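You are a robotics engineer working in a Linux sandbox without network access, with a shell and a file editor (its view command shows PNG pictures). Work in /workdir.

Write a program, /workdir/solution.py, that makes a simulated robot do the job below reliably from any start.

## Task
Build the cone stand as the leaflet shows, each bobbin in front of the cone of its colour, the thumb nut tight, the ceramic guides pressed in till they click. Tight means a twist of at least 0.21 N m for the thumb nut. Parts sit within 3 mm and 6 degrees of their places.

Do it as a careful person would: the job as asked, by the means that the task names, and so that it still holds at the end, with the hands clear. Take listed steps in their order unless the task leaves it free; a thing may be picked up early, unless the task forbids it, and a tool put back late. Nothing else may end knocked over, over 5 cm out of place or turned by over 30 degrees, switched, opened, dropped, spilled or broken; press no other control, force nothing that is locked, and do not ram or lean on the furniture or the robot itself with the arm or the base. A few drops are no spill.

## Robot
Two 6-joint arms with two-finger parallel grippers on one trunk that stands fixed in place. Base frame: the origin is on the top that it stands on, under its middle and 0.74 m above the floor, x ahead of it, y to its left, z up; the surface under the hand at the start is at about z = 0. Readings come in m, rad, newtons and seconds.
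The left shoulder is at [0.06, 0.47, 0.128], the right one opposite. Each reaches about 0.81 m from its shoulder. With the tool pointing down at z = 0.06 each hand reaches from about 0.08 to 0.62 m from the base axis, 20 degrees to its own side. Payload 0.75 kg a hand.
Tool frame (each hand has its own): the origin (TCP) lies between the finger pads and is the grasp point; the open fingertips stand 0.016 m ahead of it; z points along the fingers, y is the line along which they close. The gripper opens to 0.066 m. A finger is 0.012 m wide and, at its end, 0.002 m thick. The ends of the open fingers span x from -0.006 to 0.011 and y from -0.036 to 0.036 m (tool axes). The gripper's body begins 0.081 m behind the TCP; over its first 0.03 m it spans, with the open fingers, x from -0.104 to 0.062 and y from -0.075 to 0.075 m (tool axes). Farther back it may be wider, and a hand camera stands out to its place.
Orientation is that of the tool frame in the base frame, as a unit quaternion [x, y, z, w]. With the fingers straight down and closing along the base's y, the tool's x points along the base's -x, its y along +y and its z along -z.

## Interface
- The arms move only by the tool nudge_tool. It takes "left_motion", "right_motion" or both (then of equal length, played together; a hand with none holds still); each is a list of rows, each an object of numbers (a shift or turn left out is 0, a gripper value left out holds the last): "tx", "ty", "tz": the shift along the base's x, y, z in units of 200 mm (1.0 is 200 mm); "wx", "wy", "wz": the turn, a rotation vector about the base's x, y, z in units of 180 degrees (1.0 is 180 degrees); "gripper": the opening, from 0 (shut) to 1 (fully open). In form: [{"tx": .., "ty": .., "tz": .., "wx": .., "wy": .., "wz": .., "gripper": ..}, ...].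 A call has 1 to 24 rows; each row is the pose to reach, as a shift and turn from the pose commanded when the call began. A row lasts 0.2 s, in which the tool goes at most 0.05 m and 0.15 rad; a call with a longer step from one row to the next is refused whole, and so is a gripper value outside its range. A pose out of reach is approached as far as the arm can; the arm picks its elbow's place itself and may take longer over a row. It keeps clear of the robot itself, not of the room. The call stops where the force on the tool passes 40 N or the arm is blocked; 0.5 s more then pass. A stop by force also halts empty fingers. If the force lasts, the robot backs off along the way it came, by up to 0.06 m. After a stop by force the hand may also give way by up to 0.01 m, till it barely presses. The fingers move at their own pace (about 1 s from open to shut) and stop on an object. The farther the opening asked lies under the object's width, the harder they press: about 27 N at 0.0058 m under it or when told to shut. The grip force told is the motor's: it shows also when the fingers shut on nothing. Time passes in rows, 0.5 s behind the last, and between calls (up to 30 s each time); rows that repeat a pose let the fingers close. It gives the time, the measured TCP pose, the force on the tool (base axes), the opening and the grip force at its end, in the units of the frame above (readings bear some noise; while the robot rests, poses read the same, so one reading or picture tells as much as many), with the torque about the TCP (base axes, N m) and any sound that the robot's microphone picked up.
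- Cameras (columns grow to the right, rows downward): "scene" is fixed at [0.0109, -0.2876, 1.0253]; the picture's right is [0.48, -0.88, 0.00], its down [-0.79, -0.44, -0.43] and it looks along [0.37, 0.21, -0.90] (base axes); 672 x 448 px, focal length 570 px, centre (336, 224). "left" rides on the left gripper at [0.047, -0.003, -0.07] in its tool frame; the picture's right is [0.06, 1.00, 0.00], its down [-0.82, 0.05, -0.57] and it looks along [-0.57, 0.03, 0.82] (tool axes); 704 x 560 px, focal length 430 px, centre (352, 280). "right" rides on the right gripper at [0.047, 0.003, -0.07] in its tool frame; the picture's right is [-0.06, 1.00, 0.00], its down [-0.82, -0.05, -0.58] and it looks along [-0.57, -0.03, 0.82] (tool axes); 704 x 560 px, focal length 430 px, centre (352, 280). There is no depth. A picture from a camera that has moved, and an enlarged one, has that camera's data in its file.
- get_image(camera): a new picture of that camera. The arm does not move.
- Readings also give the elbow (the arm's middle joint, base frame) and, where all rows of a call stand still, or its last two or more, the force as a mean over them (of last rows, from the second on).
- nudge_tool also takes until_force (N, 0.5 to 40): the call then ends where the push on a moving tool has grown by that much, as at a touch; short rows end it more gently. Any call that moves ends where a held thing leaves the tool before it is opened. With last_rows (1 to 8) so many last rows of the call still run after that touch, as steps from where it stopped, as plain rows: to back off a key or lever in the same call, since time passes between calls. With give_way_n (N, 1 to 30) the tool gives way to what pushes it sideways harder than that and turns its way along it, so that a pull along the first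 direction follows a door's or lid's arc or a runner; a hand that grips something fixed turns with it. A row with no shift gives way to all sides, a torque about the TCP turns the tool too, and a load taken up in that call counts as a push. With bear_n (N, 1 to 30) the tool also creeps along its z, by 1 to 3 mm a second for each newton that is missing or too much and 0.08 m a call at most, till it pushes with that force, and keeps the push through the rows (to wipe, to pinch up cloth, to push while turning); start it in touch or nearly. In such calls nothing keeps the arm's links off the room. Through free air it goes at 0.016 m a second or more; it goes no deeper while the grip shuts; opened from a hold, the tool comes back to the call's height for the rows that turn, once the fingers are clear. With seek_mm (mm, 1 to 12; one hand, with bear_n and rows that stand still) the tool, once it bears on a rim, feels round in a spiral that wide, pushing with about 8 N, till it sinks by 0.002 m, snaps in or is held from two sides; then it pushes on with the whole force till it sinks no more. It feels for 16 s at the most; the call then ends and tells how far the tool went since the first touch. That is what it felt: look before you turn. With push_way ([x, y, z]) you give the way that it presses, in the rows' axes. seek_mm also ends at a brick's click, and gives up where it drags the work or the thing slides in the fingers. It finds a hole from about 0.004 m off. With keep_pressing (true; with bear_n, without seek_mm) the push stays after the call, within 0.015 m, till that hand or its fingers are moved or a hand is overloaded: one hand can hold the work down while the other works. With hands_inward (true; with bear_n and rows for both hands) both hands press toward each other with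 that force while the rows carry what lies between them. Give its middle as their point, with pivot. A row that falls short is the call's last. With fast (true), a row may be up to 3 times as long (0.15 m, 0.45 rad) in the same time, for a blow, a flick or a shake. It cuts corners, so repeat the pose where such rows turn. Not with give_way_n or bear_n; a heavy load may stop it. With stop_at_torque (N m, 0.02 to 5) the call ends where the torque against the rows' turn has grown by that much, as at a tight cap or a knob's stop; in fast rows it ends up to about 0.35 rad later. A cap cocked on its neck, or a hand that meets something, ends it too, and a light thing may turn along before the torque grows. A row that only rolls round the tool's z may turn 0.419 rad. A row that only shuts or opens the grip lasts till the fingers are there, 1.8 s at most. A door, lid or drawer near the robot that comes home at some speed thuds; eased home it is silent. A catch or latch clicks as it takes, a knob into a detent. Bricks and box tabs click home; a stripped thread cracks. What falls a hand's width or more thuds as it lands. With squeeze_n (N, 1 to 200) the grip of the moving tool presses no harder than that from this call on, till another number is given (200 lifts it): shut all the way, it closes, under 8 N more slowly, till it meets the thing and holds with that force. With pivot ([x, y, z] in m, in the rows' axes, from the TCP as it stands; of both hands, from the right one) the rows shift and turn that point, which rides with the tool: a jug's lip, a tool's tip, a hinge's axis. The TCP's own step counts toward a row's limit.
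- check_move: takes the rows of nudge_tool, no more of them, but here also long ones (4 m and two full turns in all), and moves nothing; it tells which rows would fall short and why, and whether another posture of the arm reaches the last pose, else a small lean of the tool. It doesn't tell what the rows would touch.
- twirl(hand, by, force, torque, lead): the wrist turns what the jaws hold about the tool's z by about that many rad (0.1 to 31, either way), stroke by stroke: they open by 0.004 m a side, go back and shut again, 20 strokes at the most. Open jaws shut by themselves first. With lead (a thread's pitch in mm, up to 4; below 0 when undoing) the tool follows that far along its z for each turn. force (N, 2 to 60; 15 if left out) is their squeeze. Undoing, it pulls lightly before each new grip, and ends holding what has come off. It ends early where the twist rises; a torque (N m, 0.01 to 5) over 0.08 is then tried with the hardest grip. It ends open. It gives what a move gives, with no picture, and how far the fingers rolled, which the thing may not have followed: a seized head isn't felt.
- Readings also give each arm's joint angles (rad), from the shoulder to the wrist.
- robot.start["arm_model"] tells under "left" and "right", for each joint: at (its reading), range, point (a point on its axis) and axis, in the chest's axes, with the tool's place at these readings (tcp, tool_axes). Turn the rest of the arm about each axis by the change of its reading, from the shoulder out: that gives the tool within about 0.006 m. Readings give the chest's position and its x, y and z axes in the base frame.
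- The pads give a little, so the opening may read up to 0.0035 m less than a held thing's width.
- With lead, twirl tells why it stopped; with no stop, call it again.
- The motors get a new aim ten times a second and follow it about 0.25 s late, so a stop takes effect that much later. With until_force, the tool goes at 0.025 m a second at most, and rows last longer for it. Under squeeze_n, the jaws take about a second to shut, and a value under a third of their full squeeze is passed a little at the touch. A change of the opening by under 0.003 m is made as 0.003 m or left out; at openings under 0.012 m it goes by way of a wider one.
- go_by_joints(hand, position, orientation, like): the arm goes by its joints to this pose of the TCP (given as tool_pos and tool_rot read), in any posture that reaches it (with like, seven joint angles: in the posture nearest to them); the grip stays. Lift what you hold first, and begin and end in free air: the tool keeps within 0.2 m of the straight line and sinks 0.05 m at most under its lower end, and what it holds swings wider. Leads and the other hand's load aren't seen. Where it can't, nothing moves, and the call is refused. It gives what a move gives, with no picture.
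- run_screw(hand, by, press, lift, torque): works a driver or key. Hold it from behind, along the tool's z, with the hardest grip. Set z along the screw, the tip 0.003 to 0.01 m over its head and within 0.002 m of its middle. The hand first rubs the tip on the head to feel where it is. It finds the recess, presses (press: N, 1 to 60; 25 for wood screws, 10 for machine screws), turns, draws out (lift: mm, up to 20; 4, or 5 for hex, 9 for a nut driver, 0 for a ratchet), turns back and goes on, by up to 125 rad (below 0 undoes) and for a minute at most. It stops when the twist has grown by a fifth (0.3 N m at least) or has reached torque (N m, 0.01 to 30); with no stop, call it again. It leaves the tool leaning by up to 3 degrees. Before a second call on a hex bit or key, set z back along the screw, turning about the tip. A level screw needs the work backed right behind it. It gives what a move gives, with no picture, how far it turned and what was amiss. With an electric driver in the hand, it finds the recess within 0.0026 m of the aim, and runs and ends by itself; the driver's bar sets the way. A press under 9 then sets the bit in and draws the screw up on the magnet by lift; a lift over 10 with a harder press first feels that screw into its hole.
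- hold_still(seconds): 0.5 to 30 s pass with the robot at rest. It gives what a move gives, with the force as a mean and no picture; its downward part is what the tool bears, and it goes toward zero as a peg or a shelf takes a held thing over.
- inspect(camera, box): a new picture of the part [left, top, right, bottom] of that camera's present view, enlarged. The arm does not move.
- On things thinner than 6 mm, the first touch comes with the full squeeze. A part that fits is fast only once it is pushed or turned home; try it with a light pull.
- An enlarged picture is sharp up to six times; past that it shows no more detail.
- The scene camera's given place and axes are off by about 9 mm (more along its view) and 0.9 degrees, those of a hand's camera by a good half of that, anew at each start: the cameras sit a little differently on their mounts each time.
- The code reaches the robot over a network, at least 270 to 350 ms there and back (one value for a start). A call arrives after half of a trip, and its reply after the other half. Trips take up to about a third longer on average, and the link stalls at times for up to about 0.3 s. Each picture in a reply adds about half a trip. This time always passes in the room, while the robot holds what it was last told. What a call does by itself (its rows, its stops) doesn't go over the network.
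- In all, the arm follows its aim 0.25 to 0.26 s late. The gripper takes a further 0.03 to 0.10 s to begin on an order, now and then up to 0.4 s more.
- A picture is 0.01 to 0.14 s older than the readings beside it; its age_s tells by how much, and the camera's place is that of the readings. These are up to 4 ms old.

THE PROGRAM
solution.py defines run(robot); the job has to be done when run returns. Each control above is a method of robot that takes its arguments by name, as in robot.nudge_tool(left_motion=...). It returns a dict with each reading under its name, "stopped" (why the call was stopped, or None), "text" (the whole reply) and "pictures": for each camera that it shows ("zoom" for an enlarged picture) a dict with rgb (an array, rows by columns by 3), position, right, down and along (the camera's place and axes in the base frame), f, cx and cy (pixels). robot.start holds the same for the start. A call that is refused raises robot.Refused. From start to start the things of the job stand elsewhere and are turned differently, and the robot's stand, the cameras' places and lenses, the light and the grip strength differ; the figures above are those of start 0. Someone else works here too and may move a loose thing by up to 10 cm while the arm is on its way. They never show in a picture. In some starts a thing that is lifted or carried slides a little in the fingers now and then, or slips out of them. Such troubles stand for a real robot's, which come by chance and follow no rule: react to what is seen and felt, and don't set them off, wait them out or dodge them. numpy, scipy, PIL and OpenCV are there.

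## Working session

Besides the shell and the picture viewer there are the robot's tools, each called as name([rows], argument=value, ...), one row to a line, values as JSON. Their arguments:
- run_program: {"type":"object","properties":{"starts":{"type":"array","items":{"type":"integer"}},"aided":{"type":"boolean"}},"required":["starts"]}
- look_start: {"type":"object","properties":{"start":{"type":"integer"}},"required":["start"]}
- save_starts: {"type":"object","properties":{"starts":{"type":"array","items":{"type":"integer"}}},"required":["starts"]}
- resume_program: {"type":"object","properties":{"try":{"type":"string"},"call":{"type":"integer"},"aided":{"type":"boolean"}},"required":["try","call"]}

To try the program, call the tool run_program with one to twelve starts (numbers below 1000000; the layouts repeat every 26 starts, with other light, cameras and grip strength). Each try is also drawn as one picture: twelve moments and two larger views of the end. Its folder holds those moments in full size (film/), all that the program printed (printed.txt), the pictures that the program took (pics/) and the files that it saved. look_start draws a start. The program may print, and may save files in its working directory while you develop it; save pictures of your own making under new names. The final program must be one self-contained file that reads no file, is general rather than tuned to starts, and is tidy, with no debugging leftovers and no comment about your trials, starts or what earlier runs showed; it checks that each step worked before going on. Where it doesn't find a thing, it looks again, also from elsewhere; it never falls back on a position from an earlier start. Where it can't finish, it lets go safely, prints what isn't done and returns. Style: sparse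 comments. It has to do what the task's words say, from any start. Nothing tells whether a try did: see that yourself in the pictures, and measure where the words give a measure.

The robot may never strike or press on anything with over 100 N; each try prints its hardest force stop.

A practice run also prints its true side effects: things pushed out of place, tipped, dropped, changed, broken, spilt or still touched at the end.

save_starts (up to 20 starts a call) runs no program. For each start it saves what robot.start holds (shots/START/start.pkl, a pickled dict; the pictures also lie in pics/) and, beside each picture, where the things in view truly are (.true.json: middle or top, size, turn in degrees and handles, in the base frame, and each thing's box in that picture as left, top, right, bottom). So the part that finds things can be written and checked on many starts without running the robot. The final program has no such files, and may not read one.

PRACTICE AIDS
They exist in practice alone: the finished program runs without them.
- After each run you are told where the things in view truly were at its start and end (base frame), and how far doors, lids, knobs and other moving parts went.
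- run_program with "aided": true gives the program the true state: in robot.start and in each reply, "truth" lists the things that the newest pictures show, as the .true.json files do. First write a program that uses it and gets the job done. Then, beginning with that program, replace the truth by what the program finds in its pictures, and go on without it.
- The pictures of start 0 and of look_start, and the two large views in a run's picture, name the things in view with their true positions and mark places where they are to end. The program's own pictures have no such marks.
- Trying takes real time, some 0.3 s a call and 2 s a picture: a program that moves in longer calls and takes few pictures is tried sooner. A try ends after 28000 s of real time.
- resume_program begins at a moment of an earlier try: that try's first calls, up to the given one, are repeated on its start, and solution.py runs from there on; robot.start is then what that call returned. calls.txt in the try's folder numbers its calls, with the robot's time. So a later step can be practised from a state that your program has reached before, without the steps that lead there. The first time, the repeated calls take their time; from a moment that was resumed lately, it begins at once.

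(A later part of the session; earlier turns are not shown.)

```bash
cd /workdir && cat src/a_geom.py src/b_parts.py
```

```text
"""Builds the cone stand with two arms, steering by model fits in the hand cameras."""
import math
from itertools import islice, product

import cv2
import numpy as np
from scipy.ndimage import map_coordinates
from scipy.spatial.transform import Rotation

MM = 1e-3
DEG = np.pi / 180
EX, EY, EZ = np.eye(3)


# ---------------------------------------------------------------- poses

def unit(v):
    return v / np.maximum(np.linalg.norm(v, axis=-1, keepdims=True), 1e-12)


def norm(v):
    return float(np.linalg.norm(v))


def wrap(a, period=2 * np.pi):
    return (a + period / 2) % period - period / 2


def rot(v):
    x, y, z = map(float, v)
    angle = math.sqrt(x * x + y * y + z * z) + 1e-12
    c, s, k = math.cos(angle), math.sin(angle) / angle, 2 * (math.sin(angle / 2) / angle) ** 2
    return np.array([[c + k * x * x, k * x * y - s * z, k * x * z + s * y],
                     [k * x * y + s * z, c + k * y * y, k * y * z - s * x],
                     [k * x * z - s * y, k * y * z + s * x, c + k * z * z]])


def rotvec(R):
    return Rotation.from_matrix(R).as_rotvec()


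def pose(p=(0, 0, 0), R=None):
    T = np.eye(4)
    T[:3, 3] = p
    if R is not None:
        T[:3, :3] = R
    return T


def inv(T):
    return pose(-T[:3, :3].T @ T[:3, 3], T[:3, :3].T)


def apply(T, P):
    return np.asarray(P) @ T[:3, :3].T + T[:3, 3]


def shifted(T, d):
    """Shifts by d[:3] and turns by d[3:] about the pose's own origin, in the outer axes."""
    return pose(T[:3, 3] + d[:3], rot(d[3:]) @ T[:3, :3])


def gap(A, B):
    """The step that takes B to A."""
    return np.r_[A[:3, 3] - B[:3, 3], rotvec(A[:3, :3] @ B[:3, :3].T)]


def flat_pose(x, y, z, yaw=0.0):
    return pose((x, y, z), rot(EZ * yaw))


def yaw_of(T):
    return float(np.arctan2(T[1, 0], T[0, 0]))


def turn_onto(a, b):
    axis = np.cross(a, b)
    angle = np.arctan2(norm(axis), a @ b)
    if norm(axis) < 1e-9:
        axis = np.cross(a, EX if abs(a[0]) < 0.9 else EY)
    return rot(unit(axis) * angle)


def angle_between(a, b):
    return float(np.arctan2(norm(np.cross(a, b)), a @ b))


def cross_matrix(v):
    return np.array([[0, -v[2], v[1]], [v[2], 0, -v[0]], [-v[1], v[0], 0]])


def hand_axes(heading, tilt=0.0):
    """Fingers down, the camera looking towards the heading; a tilt swings the fingers that way too."""
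    return rot(EZ * heading) @ rot(-EY * tilt) @ np.diag([-1.0, 1, -1])


def spaced(low, high, step):
    return np.linspace(low, high, int(np.ceil(abs(high - low) / step - 1e-9)) + 1)


# ---------------------------------------------------------------- solids

class Lathe:
    """A solid of revolution about z. Profile rows are (radius, height, edge weight) in mm, run anticlockwise."""

    def __init__(self, profile, at=(0, 0, 0)):
        rows = np.array(profile, float)
        self.r, self.z, self.weight = rows[:, 0] * MM, rows[:, 1] * MM, rows[:, 2]
        self.at = np.array(at, float) * MM
        self.dr, self.dz = np.roll(self.r, -1) - self.r, np.roll(self.z, -1) - self.z
        self.centre = self.at + EZ * (self.z.max() + self.z.min()) / 2
        self.radius = np.hypot(self.r.max(), np.ptp(self.z) / 2)

    def edges(self, eye, step):
        eye = eye - self.at
        out = []
        for r, z, w in zip(self.r, self.z, self.weight):
            if w > 0:
                a = np.linspace(0, 2 * np.pi, int(np.clip(2 * np.pi * r / step, 14, 72)), endpoint=False)
                c, s, o = np.cos(a), np.sin(a), np.ones_like(a)
                out.append(np.c_[r * c, r * s, z * o, -s, c, 0 * o, w * o])
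        away, bearing = np.hypot(eye[0], eye[1]), np.arctan2(eye[1], eye[0])
        for r, z, dr, dz in zip(self.r, self.z, self.dr, self.dz):
            if dz < 2.5 * MM:
                continue
            cosine = (r + dr / dz * (eye[2] - z)) / max(away, 1e-9)
            if abs(cosine) < 0.97:
                n = int(np.clip(dz / step, 1, 40))
                t = (np.arange(n) + 0.5) / n
                for a in (bearing + np.arccos(cosine), bearing - np.arccos(cosine)):
                    c, s = np.cos(a), np.sin(a)
                    along = unit(np.array([dr * c, dr * s, dz]))
                    out.append(np.c_[(r + dr * t) * c, (r + dr * t) * s, z + dz * t, np.tile(along, (n, 1)), np.ones(n)])
        out = np.vstack(out) if out else np.zeros((0, 7))
        out[:, :3] += self.at
        return out

    def hit(self, eye, D):
        """For rays eye + t D: the least t at which they meet the solid."""
        e = eye - self.at
        a2, b2, c2 = (D[:, :2] ** 2).sum(1)[:, None], (D[:, :2] @ e[:2])[:, None], e[:2] @ e[:2]
        dz = D[:, 2:3]
        steep = np.abs(self.dz) > 1e-6
        k = self.dr[steep] / self.dz[steep]
        r0 = self.r[steep] + k * (e[2] - self.z[steep])
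        a, b, c = a2 - (k * dz) ** 2, b2 - r0 * k * dz, c2 - r0 ** 2
        best = np.full(len(D), np.inf)
        with np.errstate(all='ignore'):
            root = np.sqrt(b * b - a * c)
            for t in ((-b - root) / a, (-b + root) / a):
                s = (e[2] + t * dz - self.z[steep]) / self.dz[steep]
                best = np.minimum(best, np.where((s >= 0) & (s <= 1) & (t > 0), t, np.inf).min(1))
            if not steep.all():
                t = (self.z[~steep] - e[2]) / dz
                s = (np.sqrt(a2 * t * t + 2 * b2 * t + c2) - self.r[~steep]) / self.dr[~steep]
                best = np.minimum(best, np.where((s >= 0) & (s <= 1) & (t > 0), t, np.inf).min(1))
        return best

    def distance(self, P):
        """From the outer wall and the ends; the bore counts as solid."""
        P = P - self.at
        r, z = np.hypot(P[:, 0], P[:, 1]), P[:, 2]
        top = self.z.argmax() + 1
        side = r - np.interp(z, self.z[1:top], self.r[1:top])
        ends = np.maximum(self.z.min() - z, z - self.z.max())
        return np.hypot(np.maximum(side, 0), np.maximum(ends, 0)) + np.minimum(np.maximum(side, ends), 0)

    def skin(self, step):
        out = []
        for r, z, dr, dz in zip(self.r, self.z, self.dr, self.dz):
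            for t in spaced(0, 1, step / max(np.hypot(dr, dz), 1e-6))[:-1]:
                a = spaced(0, 2 * np.pi, step / max(r + dr * t, step))[:-1]
                out.append(np.c_[np.cos(a), np.sin(a), 0 * a] * (r + dr * t) + EZ * (z + dz * t))
        return np.vstack(out) + self.at


class Box:
    """A block with rounded edges, in mm. Weights are those of its outline, its inner creases and its foot."""

    def __init__(self, low, high, rounding=0.0, weights=(1, 0.5, 0.5)):
        low, high = np.array(low, float) * MM, np.array(high, float) * MM
        self.centre, self.half = (low + high) / 2, (high - low) / 2
        self.rounding, self.weights = rounding * MM, weights
        self.radius = norm(self.half)

    def edges(self, eye, step):
        eye = eye - self.centre
        core = self.half - self.rounding
        out = [np.zeros((0, 7))]
        for k in range(3):
            i, j = (k + 1) % 3, (k + 2) % 3
            if core[k] < 1.2 * MM:
                continue
            n = int(np.clip(2 * core[k] / step, 1, 40))
            for si in (-1, 1):
                for sj in (-1, 1):
                    u, v = si * eye[i] - core[i], sj * eye[j] - core[j]
                    faces = int(u > self.rounding) + int(v > self.rounding)
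                    if faces == 0:
                        continue
                    foot = (i == 2 and si < 0) or (j == 2 and sj < 0)
                    w = self.weights[2 if foot else faces - 1]
                    if w == 0:
                        continue
                    normal = unit(np.array([1.0, 1.0] if faces == 2 else [abs(v), abs(u)]))
                    rows = np.zeros((n, 7))
                    rows[:, k] = ((np.arange(n) + 0.5) / n * 2 - 1) * core[k]
                    rows[:, i] = si * (core[i] + self.rounding * normal[0])
                    rows[:, j] = sj * (core[j] + self.rounding * normal[1])
                    rows[:, 3 + k], rows[:, 6] = 1, w
                    out.append(rows)
        out = np.vstack(out)
        out[:, :3] += self.centre
        return out

    def hit(self, eye, D):
        half = self.half - 0.45 * self.rounding
        with np.errstate(all='ignore'):
            a, b = (self.centre - half - eye) / D, (self.centre + half - eye) / D
        near, far = np.minimum(a, b).max(1), np.maximum(a, b).min(1)
        return np.where((near < far) & (near > 0), near, np.inf)

    def distance(self, P):
        d = np.abs(P - self.centre) - self.half
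        return np.linalg.norm(np.maximum(d, 0), axis=1) + np.minimum(d.max(1), 0)

    def skin(self, step):
        P = np.stack(np.meshgrid(*[spaced(-h, h, step) for h in self.half]), -1).reshape(-1, 3)
        return P[(np.abs(P) > self.half - 1e-9).any(1)] + self.centre


class Wire:
    """A chain of straight edges, in mm."""

    def __init__(self, *points):
        self.points = np.array(points, float) * MM
        self.centre = self.points.mean(0)

    def edges(self, eye, step):
        out = []
        for a, b in zip(self.points[:-1], self.points[1:]):
            n = int(np.clip(norm(b - a) / step, 1, 25))
            t = (np.arange(n)[:, None] + 0.5) / n
            out.append(np.c_[a + t * (b - a), np.tile(unit(b - a), (n, 1)), np.ones(n)])
        return np.vstack(out)


class Shape:
    """Solids, and marks that show as edges but hide nothing."""

    def __init__(self, *solids, marks=()):
        self.solids, self.marks = solids, tuple(marks)
        self.skin = np.vstack([s.skin(7 * MM) for s in solids]) if solids else np.zeros((1, 3))
        self.low, self.high = self.skin.min(0), self.skin.max(0)
        self.centre = (self.low + self.high) / 2
        self.radius = float(np.linalg.norm(self.skin - self.centre, axis=1).max()) + MM

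    def edges(self, eye, depth_step):
        return np.vstack([s.edges(eye, depth_step * norm(eye - s.centre)) for s in self.solids + self.marks])

    def hit(self, eye, D):
        best = np.full(len(D), np.inf)
        length2 = (D * D).sum(1)
        for s in self.solids:
            c = s.centre - eye
            close = np.flatnonzero(c @ c - (D @ c) ** 2 / length2 < s.radius ** 2)
            if len(close):
                best[close] = np.minimum(best[close], s.hit(eye, D[close]))
        return best

    def distance(self, P):
        return np.min([s.distance(P) for s in self.solids], 0)


class Squashed(Shape):
    """A soft shape, pressed to a share of its width along one way."""

    def __init__(self, shape, way, share):
        super().__init__(*shape.solids)
        self.press = np.eye(3) - (1 - share) * np.outer(way, way)
        self.undo = np.linalg.inv(self.press)

    def edges(self, eye, depth_step):
        e = super().edges(self.undo @ eye, depth_step)
        return np.c_[e[:, :3] @ self.press, unit(e[:, 3:6] @ self.press), e[:, 6]]

    def hit(self, eye, D):
        return super().hit(self.undo @ eye, D @ self.undo)
# ---------------------------------------------------------------- the kit, in mm

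TRAY_TOP, PLATE_TOP = 9, 14.1
BOSSES, PINS, SOCKET = ((-68, 10), (68, 10)), ((-26, -45), (26, -45)), (0, 10)


def block(x, y, half, top):
    return Box((x - half, y - half, TRAY_TOP), (x + half, y + half, top), 0.7, (1, 0.7, 0.7))


def peg(x, y, radius, top):
    return Lathe([(0, TRAY_TOP, 0), (radius, TRAY_TOP, 0), (radius, top, 0), (0, top, 0)], (x, y, 0))


def base_shape():
    z, y, wall, hole = PLATE_TOP, SOCKET[1], 14.3, 7.3
    boss = [(5.25, z, 0), (15, z, 0.5), (13, 31.5, 0.7), (12.5, 32, 0), (5.85, 32, 0), (5.25, 31.4, 1)]
    pin = [(0, z, 0), (2.6, z, 0.3), (2.6, 29, 0), (1.7, 30, 0.5), (0, 30, 0)]
    return Shape(Box((-120, -65, 1), (120, 65, z), 4.6, (1, 0, 0.3)),
                 *[Lathe(boss, (*at, 0)) for at in BOSSES], *[Lathe(pin, (*at, 0)) for at in PINS],
                 Box((-wall, y - wall, z), (-hole, y + wall, 42), 0.8), Box((hole, y - wall, z), (wall, y + wall, 42), 0.8),
                 Box((-hole, y - wall, z), (hole, y - hole, 42), 0.8), Box((-hole, y + hole, z), (hole, y + wall, 42), 0.8),
                 marks=[Box((-118.6, -63.6, 0), (118.6, 63.6, 1), 0, (0, 0, 0.5))])


def turned(*profile):
    return Shape(Lathe(profile))


def circle(radius, x, y, z):
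    return Lathe([(radius, z, 1), (radius, z, 0)], (x, y, 0))


SHAPES = {
    'base': base_shape(),
    'left tray': Shape(Box((-120, -125, 0), (120, 125, TRAY_TOP), 1), block(0, -90, 13.6, 31), block(80, -90, 13.6, 31),
                       *[peg(x, y, 4, 14) for x, y in ((0, -5), (0, 85), (-78, 48), (-78, 105), (85, -5), (85, 85))],
                       peg(-82, -96, 12, 17), peg(-82, -18, 12, 17)),
    'right tray': Shape(Box((-125, -120, 0), (115, 120, TRAY_TOP), 1), block(75, -70, 16.6, 39),
                        block(0, 25, 9, 18), block(0, 80, 9, 18),
                        *[Box((-100, y - 5, TRAY_TOP), (-50, y + 5, 17), 0.7) for y in (-35, 35)],
                        peg(0, -30, 2, 14), peg(0, -85, 2, 14), peg(70, 75, 3, 14), peg(70, 5, 7.5, 17)),
    'spindle': turned((0, 0, 0), (4, 0, 0.5), (5, 1, 0.5), (5, 104, 0.7), (4, 105, 1), (0, 105, 0)),
    'dish': turned((5.55, 0, 0), (28.3, 0, 0), (29, 0.7, 1), (29, 11, 1), (26.2, 11, 0.5), (26.2, 4.1, 0.3), (5.55, 4.1, 0.5)),
    'felt': turned((6.4, 0, 0), (23.3, 0, 0), (24, 0.7, 1), (24, 5.3, 1), (23.3, 6, 0.2), (6.4, 6, 0.2), (5.7, 5.3, 1), (5.7, 0.7, 0)),
    'holder': turned((6.2, 0, 0.3), (13.6, 0, 0), (14, 0.4, 1), (9.55, 35.3, 1), (8.8, 36, 0.3), (6.25, 36, 0.2), (5.5, 35.25, 1),
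                     (5.5, 0.7, 0.7)),
    'cone': turned((14, 0, 0), (23, 0, 0), (25.2, 1.6, 0.5), (18.4, 69.8, 0.4), (16, 73, 0.3), (10.05, 73, 1), (9.05, 82, 1),
                   (6.3, 82, 1)),
    'bobbin': turned((3.05, 0, 0), (13, 0, 0.6), (13, 1.1, 0.4), (12.2, 1.1, 0.6), (12.2, 9.85, 0), (13, 9.85, 0.7), (13, 11, 0.7),
                     (11.7, 11, 1), (6, 11, 1), (3.05, 11, 0.7)),
    'mast': Shape(Box((-7, -7, 0), (7, 7, 200), 0.3, (1, 1, 1)), Box((-5, -5, 200), (5, 5, 207.4), 0.1, (1, 1, 0.5)),
                  Lathe([(0, 207.4, 0), (3.9, 207.4, 0), (3.9, 223.2, 0.3), (2.95, 224.2, 1), (0, 224.2, 0)])),
    'guide arm': Shape(Box((-82, -12, 0), (82, 12, 9), 0.4, (1, 1, 1)),
                       marks=[circle(5.35, -68, 0, 9), circle(5.35, 68, 0, 9), Box((-5.7, -5.7, 9), (5.7, 5.7, 9), 0, (1, 1, 1))]),
    'washer': turned((5, 0, 0), (11.6, 0, 0), (12, 0.4, 1), (12, 3.6, 1), (11.6, 4, 0.5), (4.95, 4, 0.5), (4.5, 3.55, 1), (4.5, 0.4, 0)),
    'nut': turned((4.3, 0, 0), (10, 0, 0.5), (10, 6.4, 0), (15.9, 7, 1), (15.9, 17.6, 1), (15.3, 18.2, 0.3), (5, 18.2, 0.3), (4.3, 17.5, 1)),
    'guide': turned((2, 0, 0.5), (3.9, 0, 0.5), (4.65, 0.7, 1), (4.65, 7, 0.3), (8, 7, 1), (8, 15, 1), (7, 16, 0.4), (4, 16, 0.5),
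                    (1.95, 13.1, 0.5)),
}

# Where each part belongs on its tray: kind, x, y, height of its foot, turn in degrees.
TRAYS = {
    'left tray': [('spindle', 0, -90, 9, 0), ('spindle', 80, -90, 9, 0), ('dish', 0, -5, 9, 0), ('dish', 0, 85, 9, 0),
                  ('felt', -82, -96, 17, 0), ('felt', -82, -18, 17, 0), ('holder', -78, 48, 9, 0),
                  ('holder', -78, 105, 9, 0), ('cone', 85, -5, 9, 0), ('cone', 85, 85, 9, 0)],
    'right tray': [('bobbin', 0, -30, 9, 0), ('bobbin', 0, -85, 9, 0), ('mast', 75, -70, 9, 0), ('guide arm', -75, 0, 17, 90),
                   ('washer', 70, 5, 17, 0), ('nut', 70, 75, 9, 0), ('guide', 0, 25, 11, 0), ('guide', 0, 80, 11, 0)],
}

# Log colours beside the trays' wood: brightness, red less green, blue less green.
WOOD = np.array([5.1, 0.13, -0.31])
COLOURS = {
    'base': {'olive': (-0.25, -0.02, -0.1)}, 'left tray': {'wood': (0, 0, 0)}, 'right tray': {'wood': (0, 0, 0)},
    'spindle': {'steel': (-0.45, -0.02, 0.08)}, 'mast': {'steel': (-0.55, -0.08, 0.14)},
    'dish': {'black': (-1.13, -0.09, 0.24)}, 'felt': {'red': (-0.8, 1.04, 0.12)}, 'holder': {'white': (-0.25, -0.04, 0.08)},
    'cone': {'brown': (-1.09, 0.35, -0.33), 'blue': (-1.12, -0.33, 0.61)},
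    'bobbin': {'brown': (-0.66, 0.16, -0.07), 'blue': (-0.62, -0.28, 0.47)},
    'guide arm': {'steel': (-0.04, -0.1, 0.22)}, 'washer': {'brass': (-0.77, 0.16, -0.56)},
    'nut': {'black': (-1.18, -0.08, 0.19)}, 'guide': {'white': (0.04, -0.06, 0.17)},
}

# The tilts, in degrees, at which a loose thing can rest.
TILTS = {'holder': (0, 97.1), 'guide': (0, 90, 180), 'cone': (0, 95.5), 'spindle': (0, 90), 'mast': (0, 90),
         'dish': (0, 90, 180), 'nut': (0, 90, 180), 'bobbin': (0, 90)}
# Too slender to stand free: how deep each stands in its block.
SLENDER = {'spindle': 22, 'mast': 30}
# How far either way to try the heading of a thing that is not round.
HEADINGS = {'base': 90, 'left tray': 30, 'right tray': 30, 'mast': 180, 'guide arm': 90}


# How a part is held: height of the fingertips on it, its width there, and the turn after which it repeats (0: round).
HOLDS = {'bobbin': (5, 26, 0), 'spindle': (85, 10, 0), 'dish': (6.5, 58, 0), 'felt': (3, 48, 0), 'holder': (22, 22.5, 0),
         'cone': (55, 39.8, 0), 'mast': (155, 14, 90), 'guide arm': (4, 24, 180), 'washer': (2, 24, 0), 'nut': (9, 32, 0),
         'guide': (11, 15.8, 0)}
UPTURNED = {'guide': 9, 'nut': 13, 'dish': 4.5}
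SQUEEZE = {'felt': 5}
PITCH = 1.25 * MM


def resting(shape, heading, tilt, x, y, level):
    """The pose at which a shape rests on a level with its middle over x, y."""
    R = rot(EZ * heading) @ rot(EY * tilt)
    middle = R @ shape.centre
    return pose((x - middle[0], y - middle[1], level - (shape.skin @ R[2]).min()), R)


# One finger in tool axes, y counted outwards from its tip's inner face.
FINGER_BACK = ((-21, 5.4, -39.4), (-1.4, 0, 16.7), (9.3, 0, 16.7))
FINGER_FRONT = ((9.9, 0.6, 13.7), (19.4, 22.8, -35))
FINGER_OUTLINE = ((-26, 6.7, -53.4), (-1.4, 0, 16.7), (9.3, 0, 16.7), (9.9, 0.6, 13.7), (19.4, 22.8, -35), (19.4, 90, -35), (-26, 160, -53.4))
TIP = np.array([4, 0, 15]) * MM


def finger_points(points, opening, side):
    return (np.array(points, float) + EY * opening / 2 / MM) * (1, side, 1)


def finger_shape(opening):
    return Shape(marks=[Wire(*finger_points(line, opening, side)) for line in (FINGER_BACK, FINGER_FRONT) for side in (-1, 1)])


BODY_POINTS = np.vstack([Box(low, high).skin(13 * MM) for low, high in (
    ((-38, -75, -111), (38, 75, -81)), ((-108, -28, -165), (-38, 28, -83)),
    ((30, -14, -100), (64, 14, -62)), ((-40, -45, -215), (40, 45, -111)))])
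FINGER_POINTS = np.array([(x, y, 16.7 - s) for s in (0, 3, 6, 10, 15, 21, 28, 36, 45, 55, 65, 75, 85)
                          for x in spaced(-1.4 - 0.35 * s, 9.3 + 0.2 * s, 4 + s / 8)
                          for y in spaced(0.096 * s, 2 + 0.42 * s, 4 + s / 8)])


def hand_points(opening):
    """Points on the gripper in tool axes, and the room that each should be given."""
    P = np.vstack([BODY_POINTS] + [finger_points(FINGER_POINTS, opening, side) * MM for side in (-1, 1)])
    return P, np.clip(0.07 * (10 * MM - P[:, 2]), 0, 7 * MM)
```

```bash
cd /workdir && cat src/c_belief.py src/d_vision.py
```

```text
# ---------------------------------------------------------------- what is believed

def doubt(shift, turn=0.0, pivot=(0, 0, 0)):
    """The covariance of a pose that may be off by so many mm and degrees, turning about a point beside its origin."""
    L = np.diag(np.r_[np.ones(3) * shift * MM, np.ones(3) * turn * DEG])
    L[:3, 3:] = cross_matrix(pivot) @ L[3:, 3:]
    return L @ L.T


class Belief:
    """One Kalman filter over the errors of all frames: joints, hands, cameras and things."""

    def __init__(self):
        self.frames, self.P = [], np.zeros((0, 0))

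    def add(self, frame):
        self.frames.append(frame)
        self.P = np.pad(self.P, (0, 6))
        return slice(len(self.P) - 6, len(self.P))

    def factor(self, H):
        """Writes the errors H x as L z with z of unit spread; G z is then the error of all frames."""
        scale = np.tile(np.repeat([1.0, 0.05], 3), len(H) // 6)[:, None]
        PH = self.P @ (H * scale).T
        value, axes = np.linalg.eigh(H * scale @ PH)
        keep = value > (0.01 * MM) ** 2
        size, axes = np.sqrt(value[keep]), axes[:, keep]
        return axes * size / scale, PH @ axes / size

    def update(self, G, z, cov):
        step = G @ z
        for frame in self.frames:
            frame.correct(step[frame.slot])
        self.P -= G @ (np.eye(len(z)) - cov) @ G.T


class Frame:
    """A pose that rides on a parent. Its error is a shift and a turn in the parent's axes."""

    def __init__(self, belief, parent, local, cov):
        self.belief, self.slot = belief, belief.add(self)
        self.reset(parent, local, cov)

    def reset(self, parent, local, cov):
        self.parent, self.local = parent, local.copy()
        self.fade(0.0, cov)

    def fade(self, kept, cov):
        P = self.belief.P
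        P[self.slot] *= kept
        P[:, self.slot] *= kept
        P[self.slot, self.slot] += cov

    def loosen(self, cov):
        self.fade(1.0, cov)

    def tie(self, M):
        """Adds M x to this frame's error."""
        P = self.belief.P
        P[self.slot] += M @ P
        P[:, self.slot] += P @ M.T

    def correct(self, step):
        self.local = shifted(self.local, step)

    @property
    def T(self):
        return self.local if self.parent is None else self.parent.T @ self.local

    def motion(self, point):
        """How a point on this frame moves and turns with the errors of all frames."""
        if self.parent is None:
            M, R = np.zeros((6, len(self.belief.P))), np.eye(3)
        else:
            M, R = self.parent.motion(point), self.parent.T[:3, :3]
        M[:, self.slot] += np.block([[R, cross_matrix(self.T[:3, 3] - point) @ R], [0 * R, R]])
        return M

    def rides_on(self, frame):
        return self is frame or (isinstance(self.parent, Frame) and self.parent.rides_on(frame))


class Thing(Frame):
    def __init__(self, belief, kind):
        super().__init__(belief, None, np.eye(4), doubt(0))
        self.kind, self.shape = kind, SHAPES.get(kind)
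        self.large = kind in ('base', 'left tray', 'right tray')
        self.known = self.fitted = self.sought = False
        self.colour = self.arm = self.home = None
        self.support = 0.0

    def put(self, T, cov, parent=None):
        self.reset(parent, T if parent is None else inv(parent.T) @ T, cov)
        self.known = True

    def at(self, x=0.0, y=0.0, z=0.0):
        return apply(self.T, np.array([x, y, z]) * MM)

    @property
    def axis(self):
        return self.T[:3, 2]

    @property
    def middle(self):
        return apply(self.T, self.shape.centre)
# ---------------------------------------------------------------- pictures

class Body:
    """A shape at a pose, as a picture is compared with it. `spread` maps a fit's unknowns to its shift and turn."""

    def __init__(self, shape, T, spread=None, traced=True):
        self.shape, self.T, self.spread, self.traced = shape, T.copy(), spread, traced
        self.support = self.seen = 0.0


class View:
    BINS = 8

    def __init__(self, picture, camera):
        self.rgb = np.ascontiguousarray(picture['rgb'])
        self.h, self.w = self.rgb.shape[:2]
        self.f, self.c = picture['f'], np.array([picture['cx'], picture['cy']]) - 0.5
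        self.camera, self.T = camera, camera.T
        self.blocked = np.zeros((self.h, self.w), bool)
        self.smooth = cv2.GaussianBlur(np.log(self.rgb.astype(np.float32) + 40), (0, 0), 0.8)
        self.gx = cv2.Sobel(self.smooth, cv2.CV_32F, 1, 0, scale=1 / 8)
        self.gy = cv2.Sobel(self.smooth, cv2.CV_32F, 0, 1, scale=1 / 8)
        self.floor = max(0.004, 1.6 * float(np.median(np.sqrt((self.gx[::3, ::3] ** 2 + self.gy[::3, ::3] ** 2).sum(2)))))
        self.maps = None

    def project(self, P):
        C = (np.asarray(P) - self.T[:3, 3]) @ self.T[:3, :3]
        return self.f * C[..., :2] / np.maximum(C[..., 2:], 1e-4) + self.c

    def rays(self, uv):
        d = (np.asarray(uv, float) - self.c) / self.f
        return np.concatenate([d, np.ones_like(d[..., :1])], -1) @ self.T[:3, :3].T

    def on_level(self, uv, z):
        d = self.rays(uv)
        return self.T[:3, 3] + d * (z - self.T[2, 3]) / np.minimum(d[..., 2:], -1e-3)

    def clear(self, uv, margin=3):
        x, y = np.rint(uv[..., 0]).astype(int), np.rint(uv[..., 1]).astype(int)
        inside = (x >= margin) & (x < self.w - margin) & (y >= margin) & (y < self.h - margin)
        return inside & ~self.blocked[np.clip(y, 0, self.h - 1), np.clip(x, 0, self.w - 1)]

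    def distances(self):
        """Per edge direction, the distance in pixels to the nearest edge that runs that way."""
        if self.maps is None:
            xx, xy, yy = (self.gx ** 2).sum(2), (self.gx * self.gy).sum(2), (self.gy ** 2).sum(2)
            phi = 0.5 * np.arctan2(2 * xy, xx - yy)
            size = np.sqrt(0.5 * (xx + yy + np.hypot(2 * xy, xx - yy))) * (300 / self.floor)
            size = np.minimum(size, 30000)
            edge = cv2.Canny((size * np.cos(phi)).astype(np.int16), (size * np.sin(phi)).astype(np.int16),
                             500, 1000, L2gradient=True) > 0
            ys, xs = np.nonzero(edge & ~self.blocked)
            self.maps = np.empty((self.BINS, self.h, self.w), np.float32)
            for k in range(self.BINS):
                near = np.abs(wrap(phi[ys, xs] - k * np.pi / self.BINS, np.pi)) < 0.9 * np.pi / self.BINS
                empty = np.ones((self.h, self.w), np.uint8)
                empty[ys[near], xs[near]] = 0
                self.maps[k] = np.minimum(cv2.distanceTransform(empty, cv2.DIST_L2, 3), 99)
        return self.maps

    def nearness(self, uv, normal, width):
        """How near each model point lies to an edge of its direction, 0 to 1."""
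        k = np.rint(np.arctan2(normal[..., 1], normal[..., 0]) / np.pi * self.BINS).astype(int) % self.BINS
        x, y = np.rint(uv[..., 0]).astype(int), np.rint(uv[..., 1]).astype(int)
        d = self.distances()[k, np.clip(y, 0, self.h - 1), np.clip(x, 0, self.w - 1)]
        return np.where(self.clear(uv, 1), 1 / (1 + (d / width) ** 2), 0.3)

    def edges_across(self, uv, normal, reach):
        """Along each normal: offsets of the edges found there and their strengths, 0 to 1."""
        d = np.arange(-reach - 1, reach + 1.01, 0.5, dtype=np.float32)
        at = (uv[:, None] + d[None, :, None] * normal[:, None]).astype(np.float32)
        gx, gy = (cv2.remap(g, at, None, cv2.INTER_CUBIC, borderMode=cv2.BORDER_REPLICATE) for g in (self.gx, self.gy))
        nx, ny = normal[:, None, None, 0], normal[:, None, None, 1]
        g = np.sqrt(((gx * nx + gy * ny) ** 2).sum(2))
        side = np.sqrt(((gy * nx - gx * ny) ** 2).sum(2))
        a, b, c = g[:, :-2], g[:, 1:-1], g[:, 2:]
        peak = (b >= a) & (b > c) & (side[:, 1:-1] < 0.6 * b + 0.5 * self.floor)
        offset = d[1:-1] + 0.25 * (a - c) / np.minimum(a - 2 * b + c, -1e-9) * peak
        b = np.maximum(b - 0.6 * self.floor, 0)
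        return offset, peak * b / (b + 3 * self.floor)


def camera_pose(picture):
    R = np.column_stack([picture['right'], picture['down'], picture['along']])
    u, _, vt = np.linalg.svd(R)
    return pose(picture['position'], u @ vt)


def first_hit(bodies, eye, D):
    best = np.full(len(D), np.inf)
    length2 = (D * D).sum(1)
    for b in bodies:
        c = apply(b.T, b.shape.centre) - eye
        close = np.flatnonzero(c @ c - (D @ c) ** 2 / length2 < b.shape.radius ** 2)
        if len(close):
            best[close] = np.minimum(best[close], b.shape.hit(apply(inv(b.T), eye), D[close] @ b.T[:3, :3]))
    return best


def trace(view, bodies, step=6, whole=False):
    """The edge points of the bodies that face the camera: place, tangent, weight and owner."""
    eye = view.T[:3, 3]
    found = [np.zeros((0, 8))]
    for i, b in enumerate(bodies):
        if b.traced:
            e = b.shape.edges(apply(inv(b.T), eye), step / view.f)
            P = apply(b.T, e[:, :3])
            keep = (view.clear(view.project(P)) | whole) & ((P - eye) @ view.T[:3, 2] > 0.02)
            found.append(np.c_[P, e[:, 3:6] @ b.T[:3, :3].T, e[:, 6], np.full(len(e), i)][keep])
    e = np.vstack(found)
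    D = e[:, :3] - eye
    depth = np.linalg.norm(D, axis=1)
    across = np.cross(D, e[:, 3:6]) / depth[:, None]
    shown = np.linalg.norm(across, axis=1) > 0.25
    across = unit(across) * (depth * 0.7 / view.f)[:, None]
    limit = 1 - (1.5 * MM + 2 * depth / view.f) / depth
    both = first_hit(bodies, eye, np.vstack([D + across, D - across])).reshape(2, -1)
    e = e[shown & (both.max(0) > limit)]
    return e[:, :3], e[:, 3:6], e[:, 6], e[:, 7].astype(int)


class Fit:
    """Moves the camera and the bodies, within their spreads, till the model's edges lie on the picture's."""

    def __init__(self, view, bodies, spread):
        self.view, self.bodies, self.spread = view, bodies, spread
        self.start = view.T.copy(), [b.T.copy() for b in bodies]
        self.z = np.zeros(spread.shape[1])
        self.score, self.cov = 0.0, np.eye(len(self.z))

    def put(self, z):
        self.z = z
        self.view.T = shifted(self.start[0], self.spread @ z)
        for b, T in zip(self.bodies, self.start[1]):
            if b.spread is not None:
                b.T = shifted(T, b.spread @ z)

    def sample(self, step):
        self.P, self.tangent, self.weight, self.owner = trace(self.view, self.bodies, step)
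        self.local = np.zeros_like(self.P)
        for i in np.unique(self.owner):
            self.local[self.owner == i] = apply(inv(self.bodies[i].T), self.P[self.owner == i])

    def linearise(self):
        """Picture places, normals and the motion of each point with each unknown."""
        view, P = self.view, self.P
        for i in np.unique(self.owner):
            P[self.owner == i] = apply(self.bodies[i].T, self.local[self.owner == i])
        R, eye = view.T[:3, :3], view.T[:3, 3]
        C = (P - eye) @ R
        lens = (R.T[None, :2] - C[:, :2, None] / C[:, 2, None, None] * R[:, 2]) * (view.f / C[:, 2])[:, None, None]
        t = unit(np.einsum('nij,nj->ni', lens, self.tangent))

        def motion(rows, origin):
            return np.concatenate([lens[rows], np.cross((P[rows] - origin)[:, None], lens[rows])], 2)

        J = -motion(slice(None), eye) @ self.spread
        for i in np.unique(self.owner):
            b, rows = self.bodies[i], self.owner == i
            if b.spread is not None:
                J[rows] += motion(rows, b.T[:3, 3]) @ b.spread
        return view.project(P), np.c_[-t[:, 1], t[:, 0]], J

    def search(self, seed, count=400, rounds=7):
        """A coarse search by chance over the whole spread. Returns a few different good guesses."""
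        self.sample(9)
        if len(self.P) < 8:
            return [self.z]
        uv, normal, J = self.linearise()
        rng = np.random.default_rng(seed)
        pick = rng.permutation(len(uv))[:220]
        uv, normal, J, w = uv[pick], normal[pick], J[pick], self.weight[pick] / self.weight[pick].sum()
        gain, axes = np.linalg.eigh(np.einsum('nik,nil->kl', J, J) / len(uv))
        gain = np.sqrt(np.maximum(gain, 1e-9))
        Z = rng.normal(size=(3 * count, len(self.z))) * 1.2 * (gain > 1.5) @ axes.T
        Z[0] = 0
        first = np.clip(0.4 * gain.max(), 2.0, 14)
        for width in np.geomspace(first, 1.5, rounds):
            moved = uv + (Z @ J.reshape(-1, len(self.z)).T).reshape(len(Z), -1, 2)
            score = self.view.nearness(moved, normal, width) @ w - 0.002 * ((Z + self.z) ** 2).sum(1)
            best = Z[np.argsort(-score)[:count // 10]]
            jitter = np.minimum(0.8 * width / gain, 0.7) * rng.normal(size=(count, len(self.z))) @ axes.T
            Z = np.vstack([best, best[(rng.random(count) ** 2 * len(best)).astype(int)] + jitter])
        guesses = []
        for z in best:
            if len(guesses) < 3 and all(norm((z - other) @ axes * gain) > 3 for other in guesses):
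                guesses.append(z)
        return [self.z + z for z in guesses]

    def refine(self, widths=(3, 2, 1.4, 1, 0.8, 0.7)):
        for n, width in enumerate(widths):
            if n % 3 == 0:
                self.sample(6)
            if len(self.P) < 6:
                self.score = 0.0
                for b in self.bodies:
                    b.support, b.seen = 0.0, 0
                return self
            uv, normal, J = self.linearise()
            A = np.einsum('ni,nik->nk', normal, J)
            offset, strength = self.view.edges_across(uv, normal, np.ceil(2.5 * width + 1))
            dz, rows = np.zeros_like(self.z), np.arange(len(uv))
            for _ in range(3):
                like = strength ** 2 / (1 + ((offset - (A @ dz)[:, None]) / (1.3 * width)) ** 2) ** 2
                k = like.argmax(1)
                w = self.weight * like[rows, k] / 1.0 ** 2
                H = (A.T * w) @ A + np.eye(len(dz))
                dz = np.linalg.solve(H, A.T @ (w * offset[rows, k]) - self.z)
            self.put(self.z + dz)
        self.miss = offset[rows, k] - A @ dz
        self.uv, self.normal = uv + J @ dz, normal
        self.match = (strength > 0.2).astype(float) * np.exp(-0.5 * ((offset - (A @ dz)[:, None]) / 1.0) ** 2)
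        self.match = self.match.max(1)
        self.cov = np.linalg.inv(H)
        for i, b in enumerate(self.bodies):
            rows = self.owner == i
            b.seen = float(self.weight[rows].sum())
            b.support = float(self.match[rows] @ self.weight[rows] / (b.seen + 2))
        self.score = float(self.match @ self.weight / (self.weight.sum() + 2))
        return self

    def solve(self, tries=1, enough=0.8):
        results = []
        for seed in range(tries):
            if seed % 2:
                self.put(np.random.default_rng(seed).normal(size=len(self.z)))
            for z in self.search(seed):
                self.put(z)
                self.refine((3, 2, 1.2))
                results.append((self.score - 0.002 * self.z @ self.z, self.z))
            self.put(max(results, key=lambda r: r[0])[1])
            if self.refine((1.5, 1, 0.7)).score > enough:
                break
        return self


def tone(rgb):
    v = np.log(np.maximum(rgb, 0) + 10)
    return np.stack([v.mean(-1), v[..., 0] - v[..., 1], v[..., 2] - v[..., 1]], -1)


def likeness(tones, wanted):
    tolerance = np.array([0.45, 0.11, 0.13]) + 0.15 * np.abs(wanted) * (0, 1, 1)
    return np.exp(-0.5 * (((tones - wanted) / tolerance) ** 2).sum(-1))


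def surface_tones(view, bodies, body, count=10):
    """The tones of a grid of pixels that show this body."""
    corners = view.project(apply(body.T, body.shape.skin))
    low, high = np.clip(corners.min(0), 0, (view.w, view.h)), np.clip(corners.max(0), 0, (view.w, view.h))
    uv = np.stack(np.meshgrid(*np.linspace(low, high, count + 2)[1:-1].T), -1).reshape(-1, 2)
    uv = uv[view.clear(uv)]
    D, eye = view.rays(uv), view.T[:3, 3]
    own = first_hit([body], eye, D)
    uv = np.rint(uv[np.isfinite(own) & (own <= first_hit(bodies, eye, D))]).astype(int)
    return tone(np.exp(view.smooth[uv[:, 1], uv[:, 0]]) - 40)


def scan(view, shape, poses, tile, width, painted):
    """Slides the shape about each pose by up to half a tile. Returns the poses at which edges and colour fit, best first."""
    def paint(uv):
        x, y = np.rint(np.clip(uv, 0, (view.w - 1, view.h - 1))).astype(int).T
        return painted[y, x].T

    inside = shape.skin[np.random.default_rng(0).permutation(len(shape.skin))[:24]] * 0.75 + 0.25 * shape.centre
    results = []
    for T in poses:
        depth = norm(apply(T, shape.centre) - view.T[:3, 3])
        line = spaced(-tile / 2, tile / 2, 1.2 * width * depth / view.f)
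        shifts = np.stack(np.meshgrid(line, line, 0.0), -1).reshape(-1, 1, 3)
        uv = view.project(apply(T, inside) + shifts)
        clear = view.clear(uv, 1)
        colour = np.where(clear, paint(uv), 0.3).mean(1) * (clear.mean(1) > 0.25)
        shifts, colour = shifts[colour > 0.33], colour[colour > 0.33]
        if not len(colour):
            continue
        P, tangent, weight, _ = trace(view, [Body(shape, T)], max(6, 0.12 * shape.radius * view.f / depth), whole=True)
        if len(P) < 8:
            continue
        normal = unit(view.project(P + MM * tangent) - view.project(P))[:, ::-1] * (-1, 1)
        uv = view.project(P + shifts)
        contrast = np.abs(paint(uv + 1.3 * width * normal) - paint(uv - 1.3 * width * normal))
        edges = view.nearness(uv, normal, width) + np.where(view.clear(uv, 1), contrast, 0.1)
        score = edges @ weight / weight.sum() + 0.4 * colour
        results.append((score.max(), pose(shifts[score.argmax(), 0]) @ T))
    return sorted(results, key=lambda r: -r[0])
```

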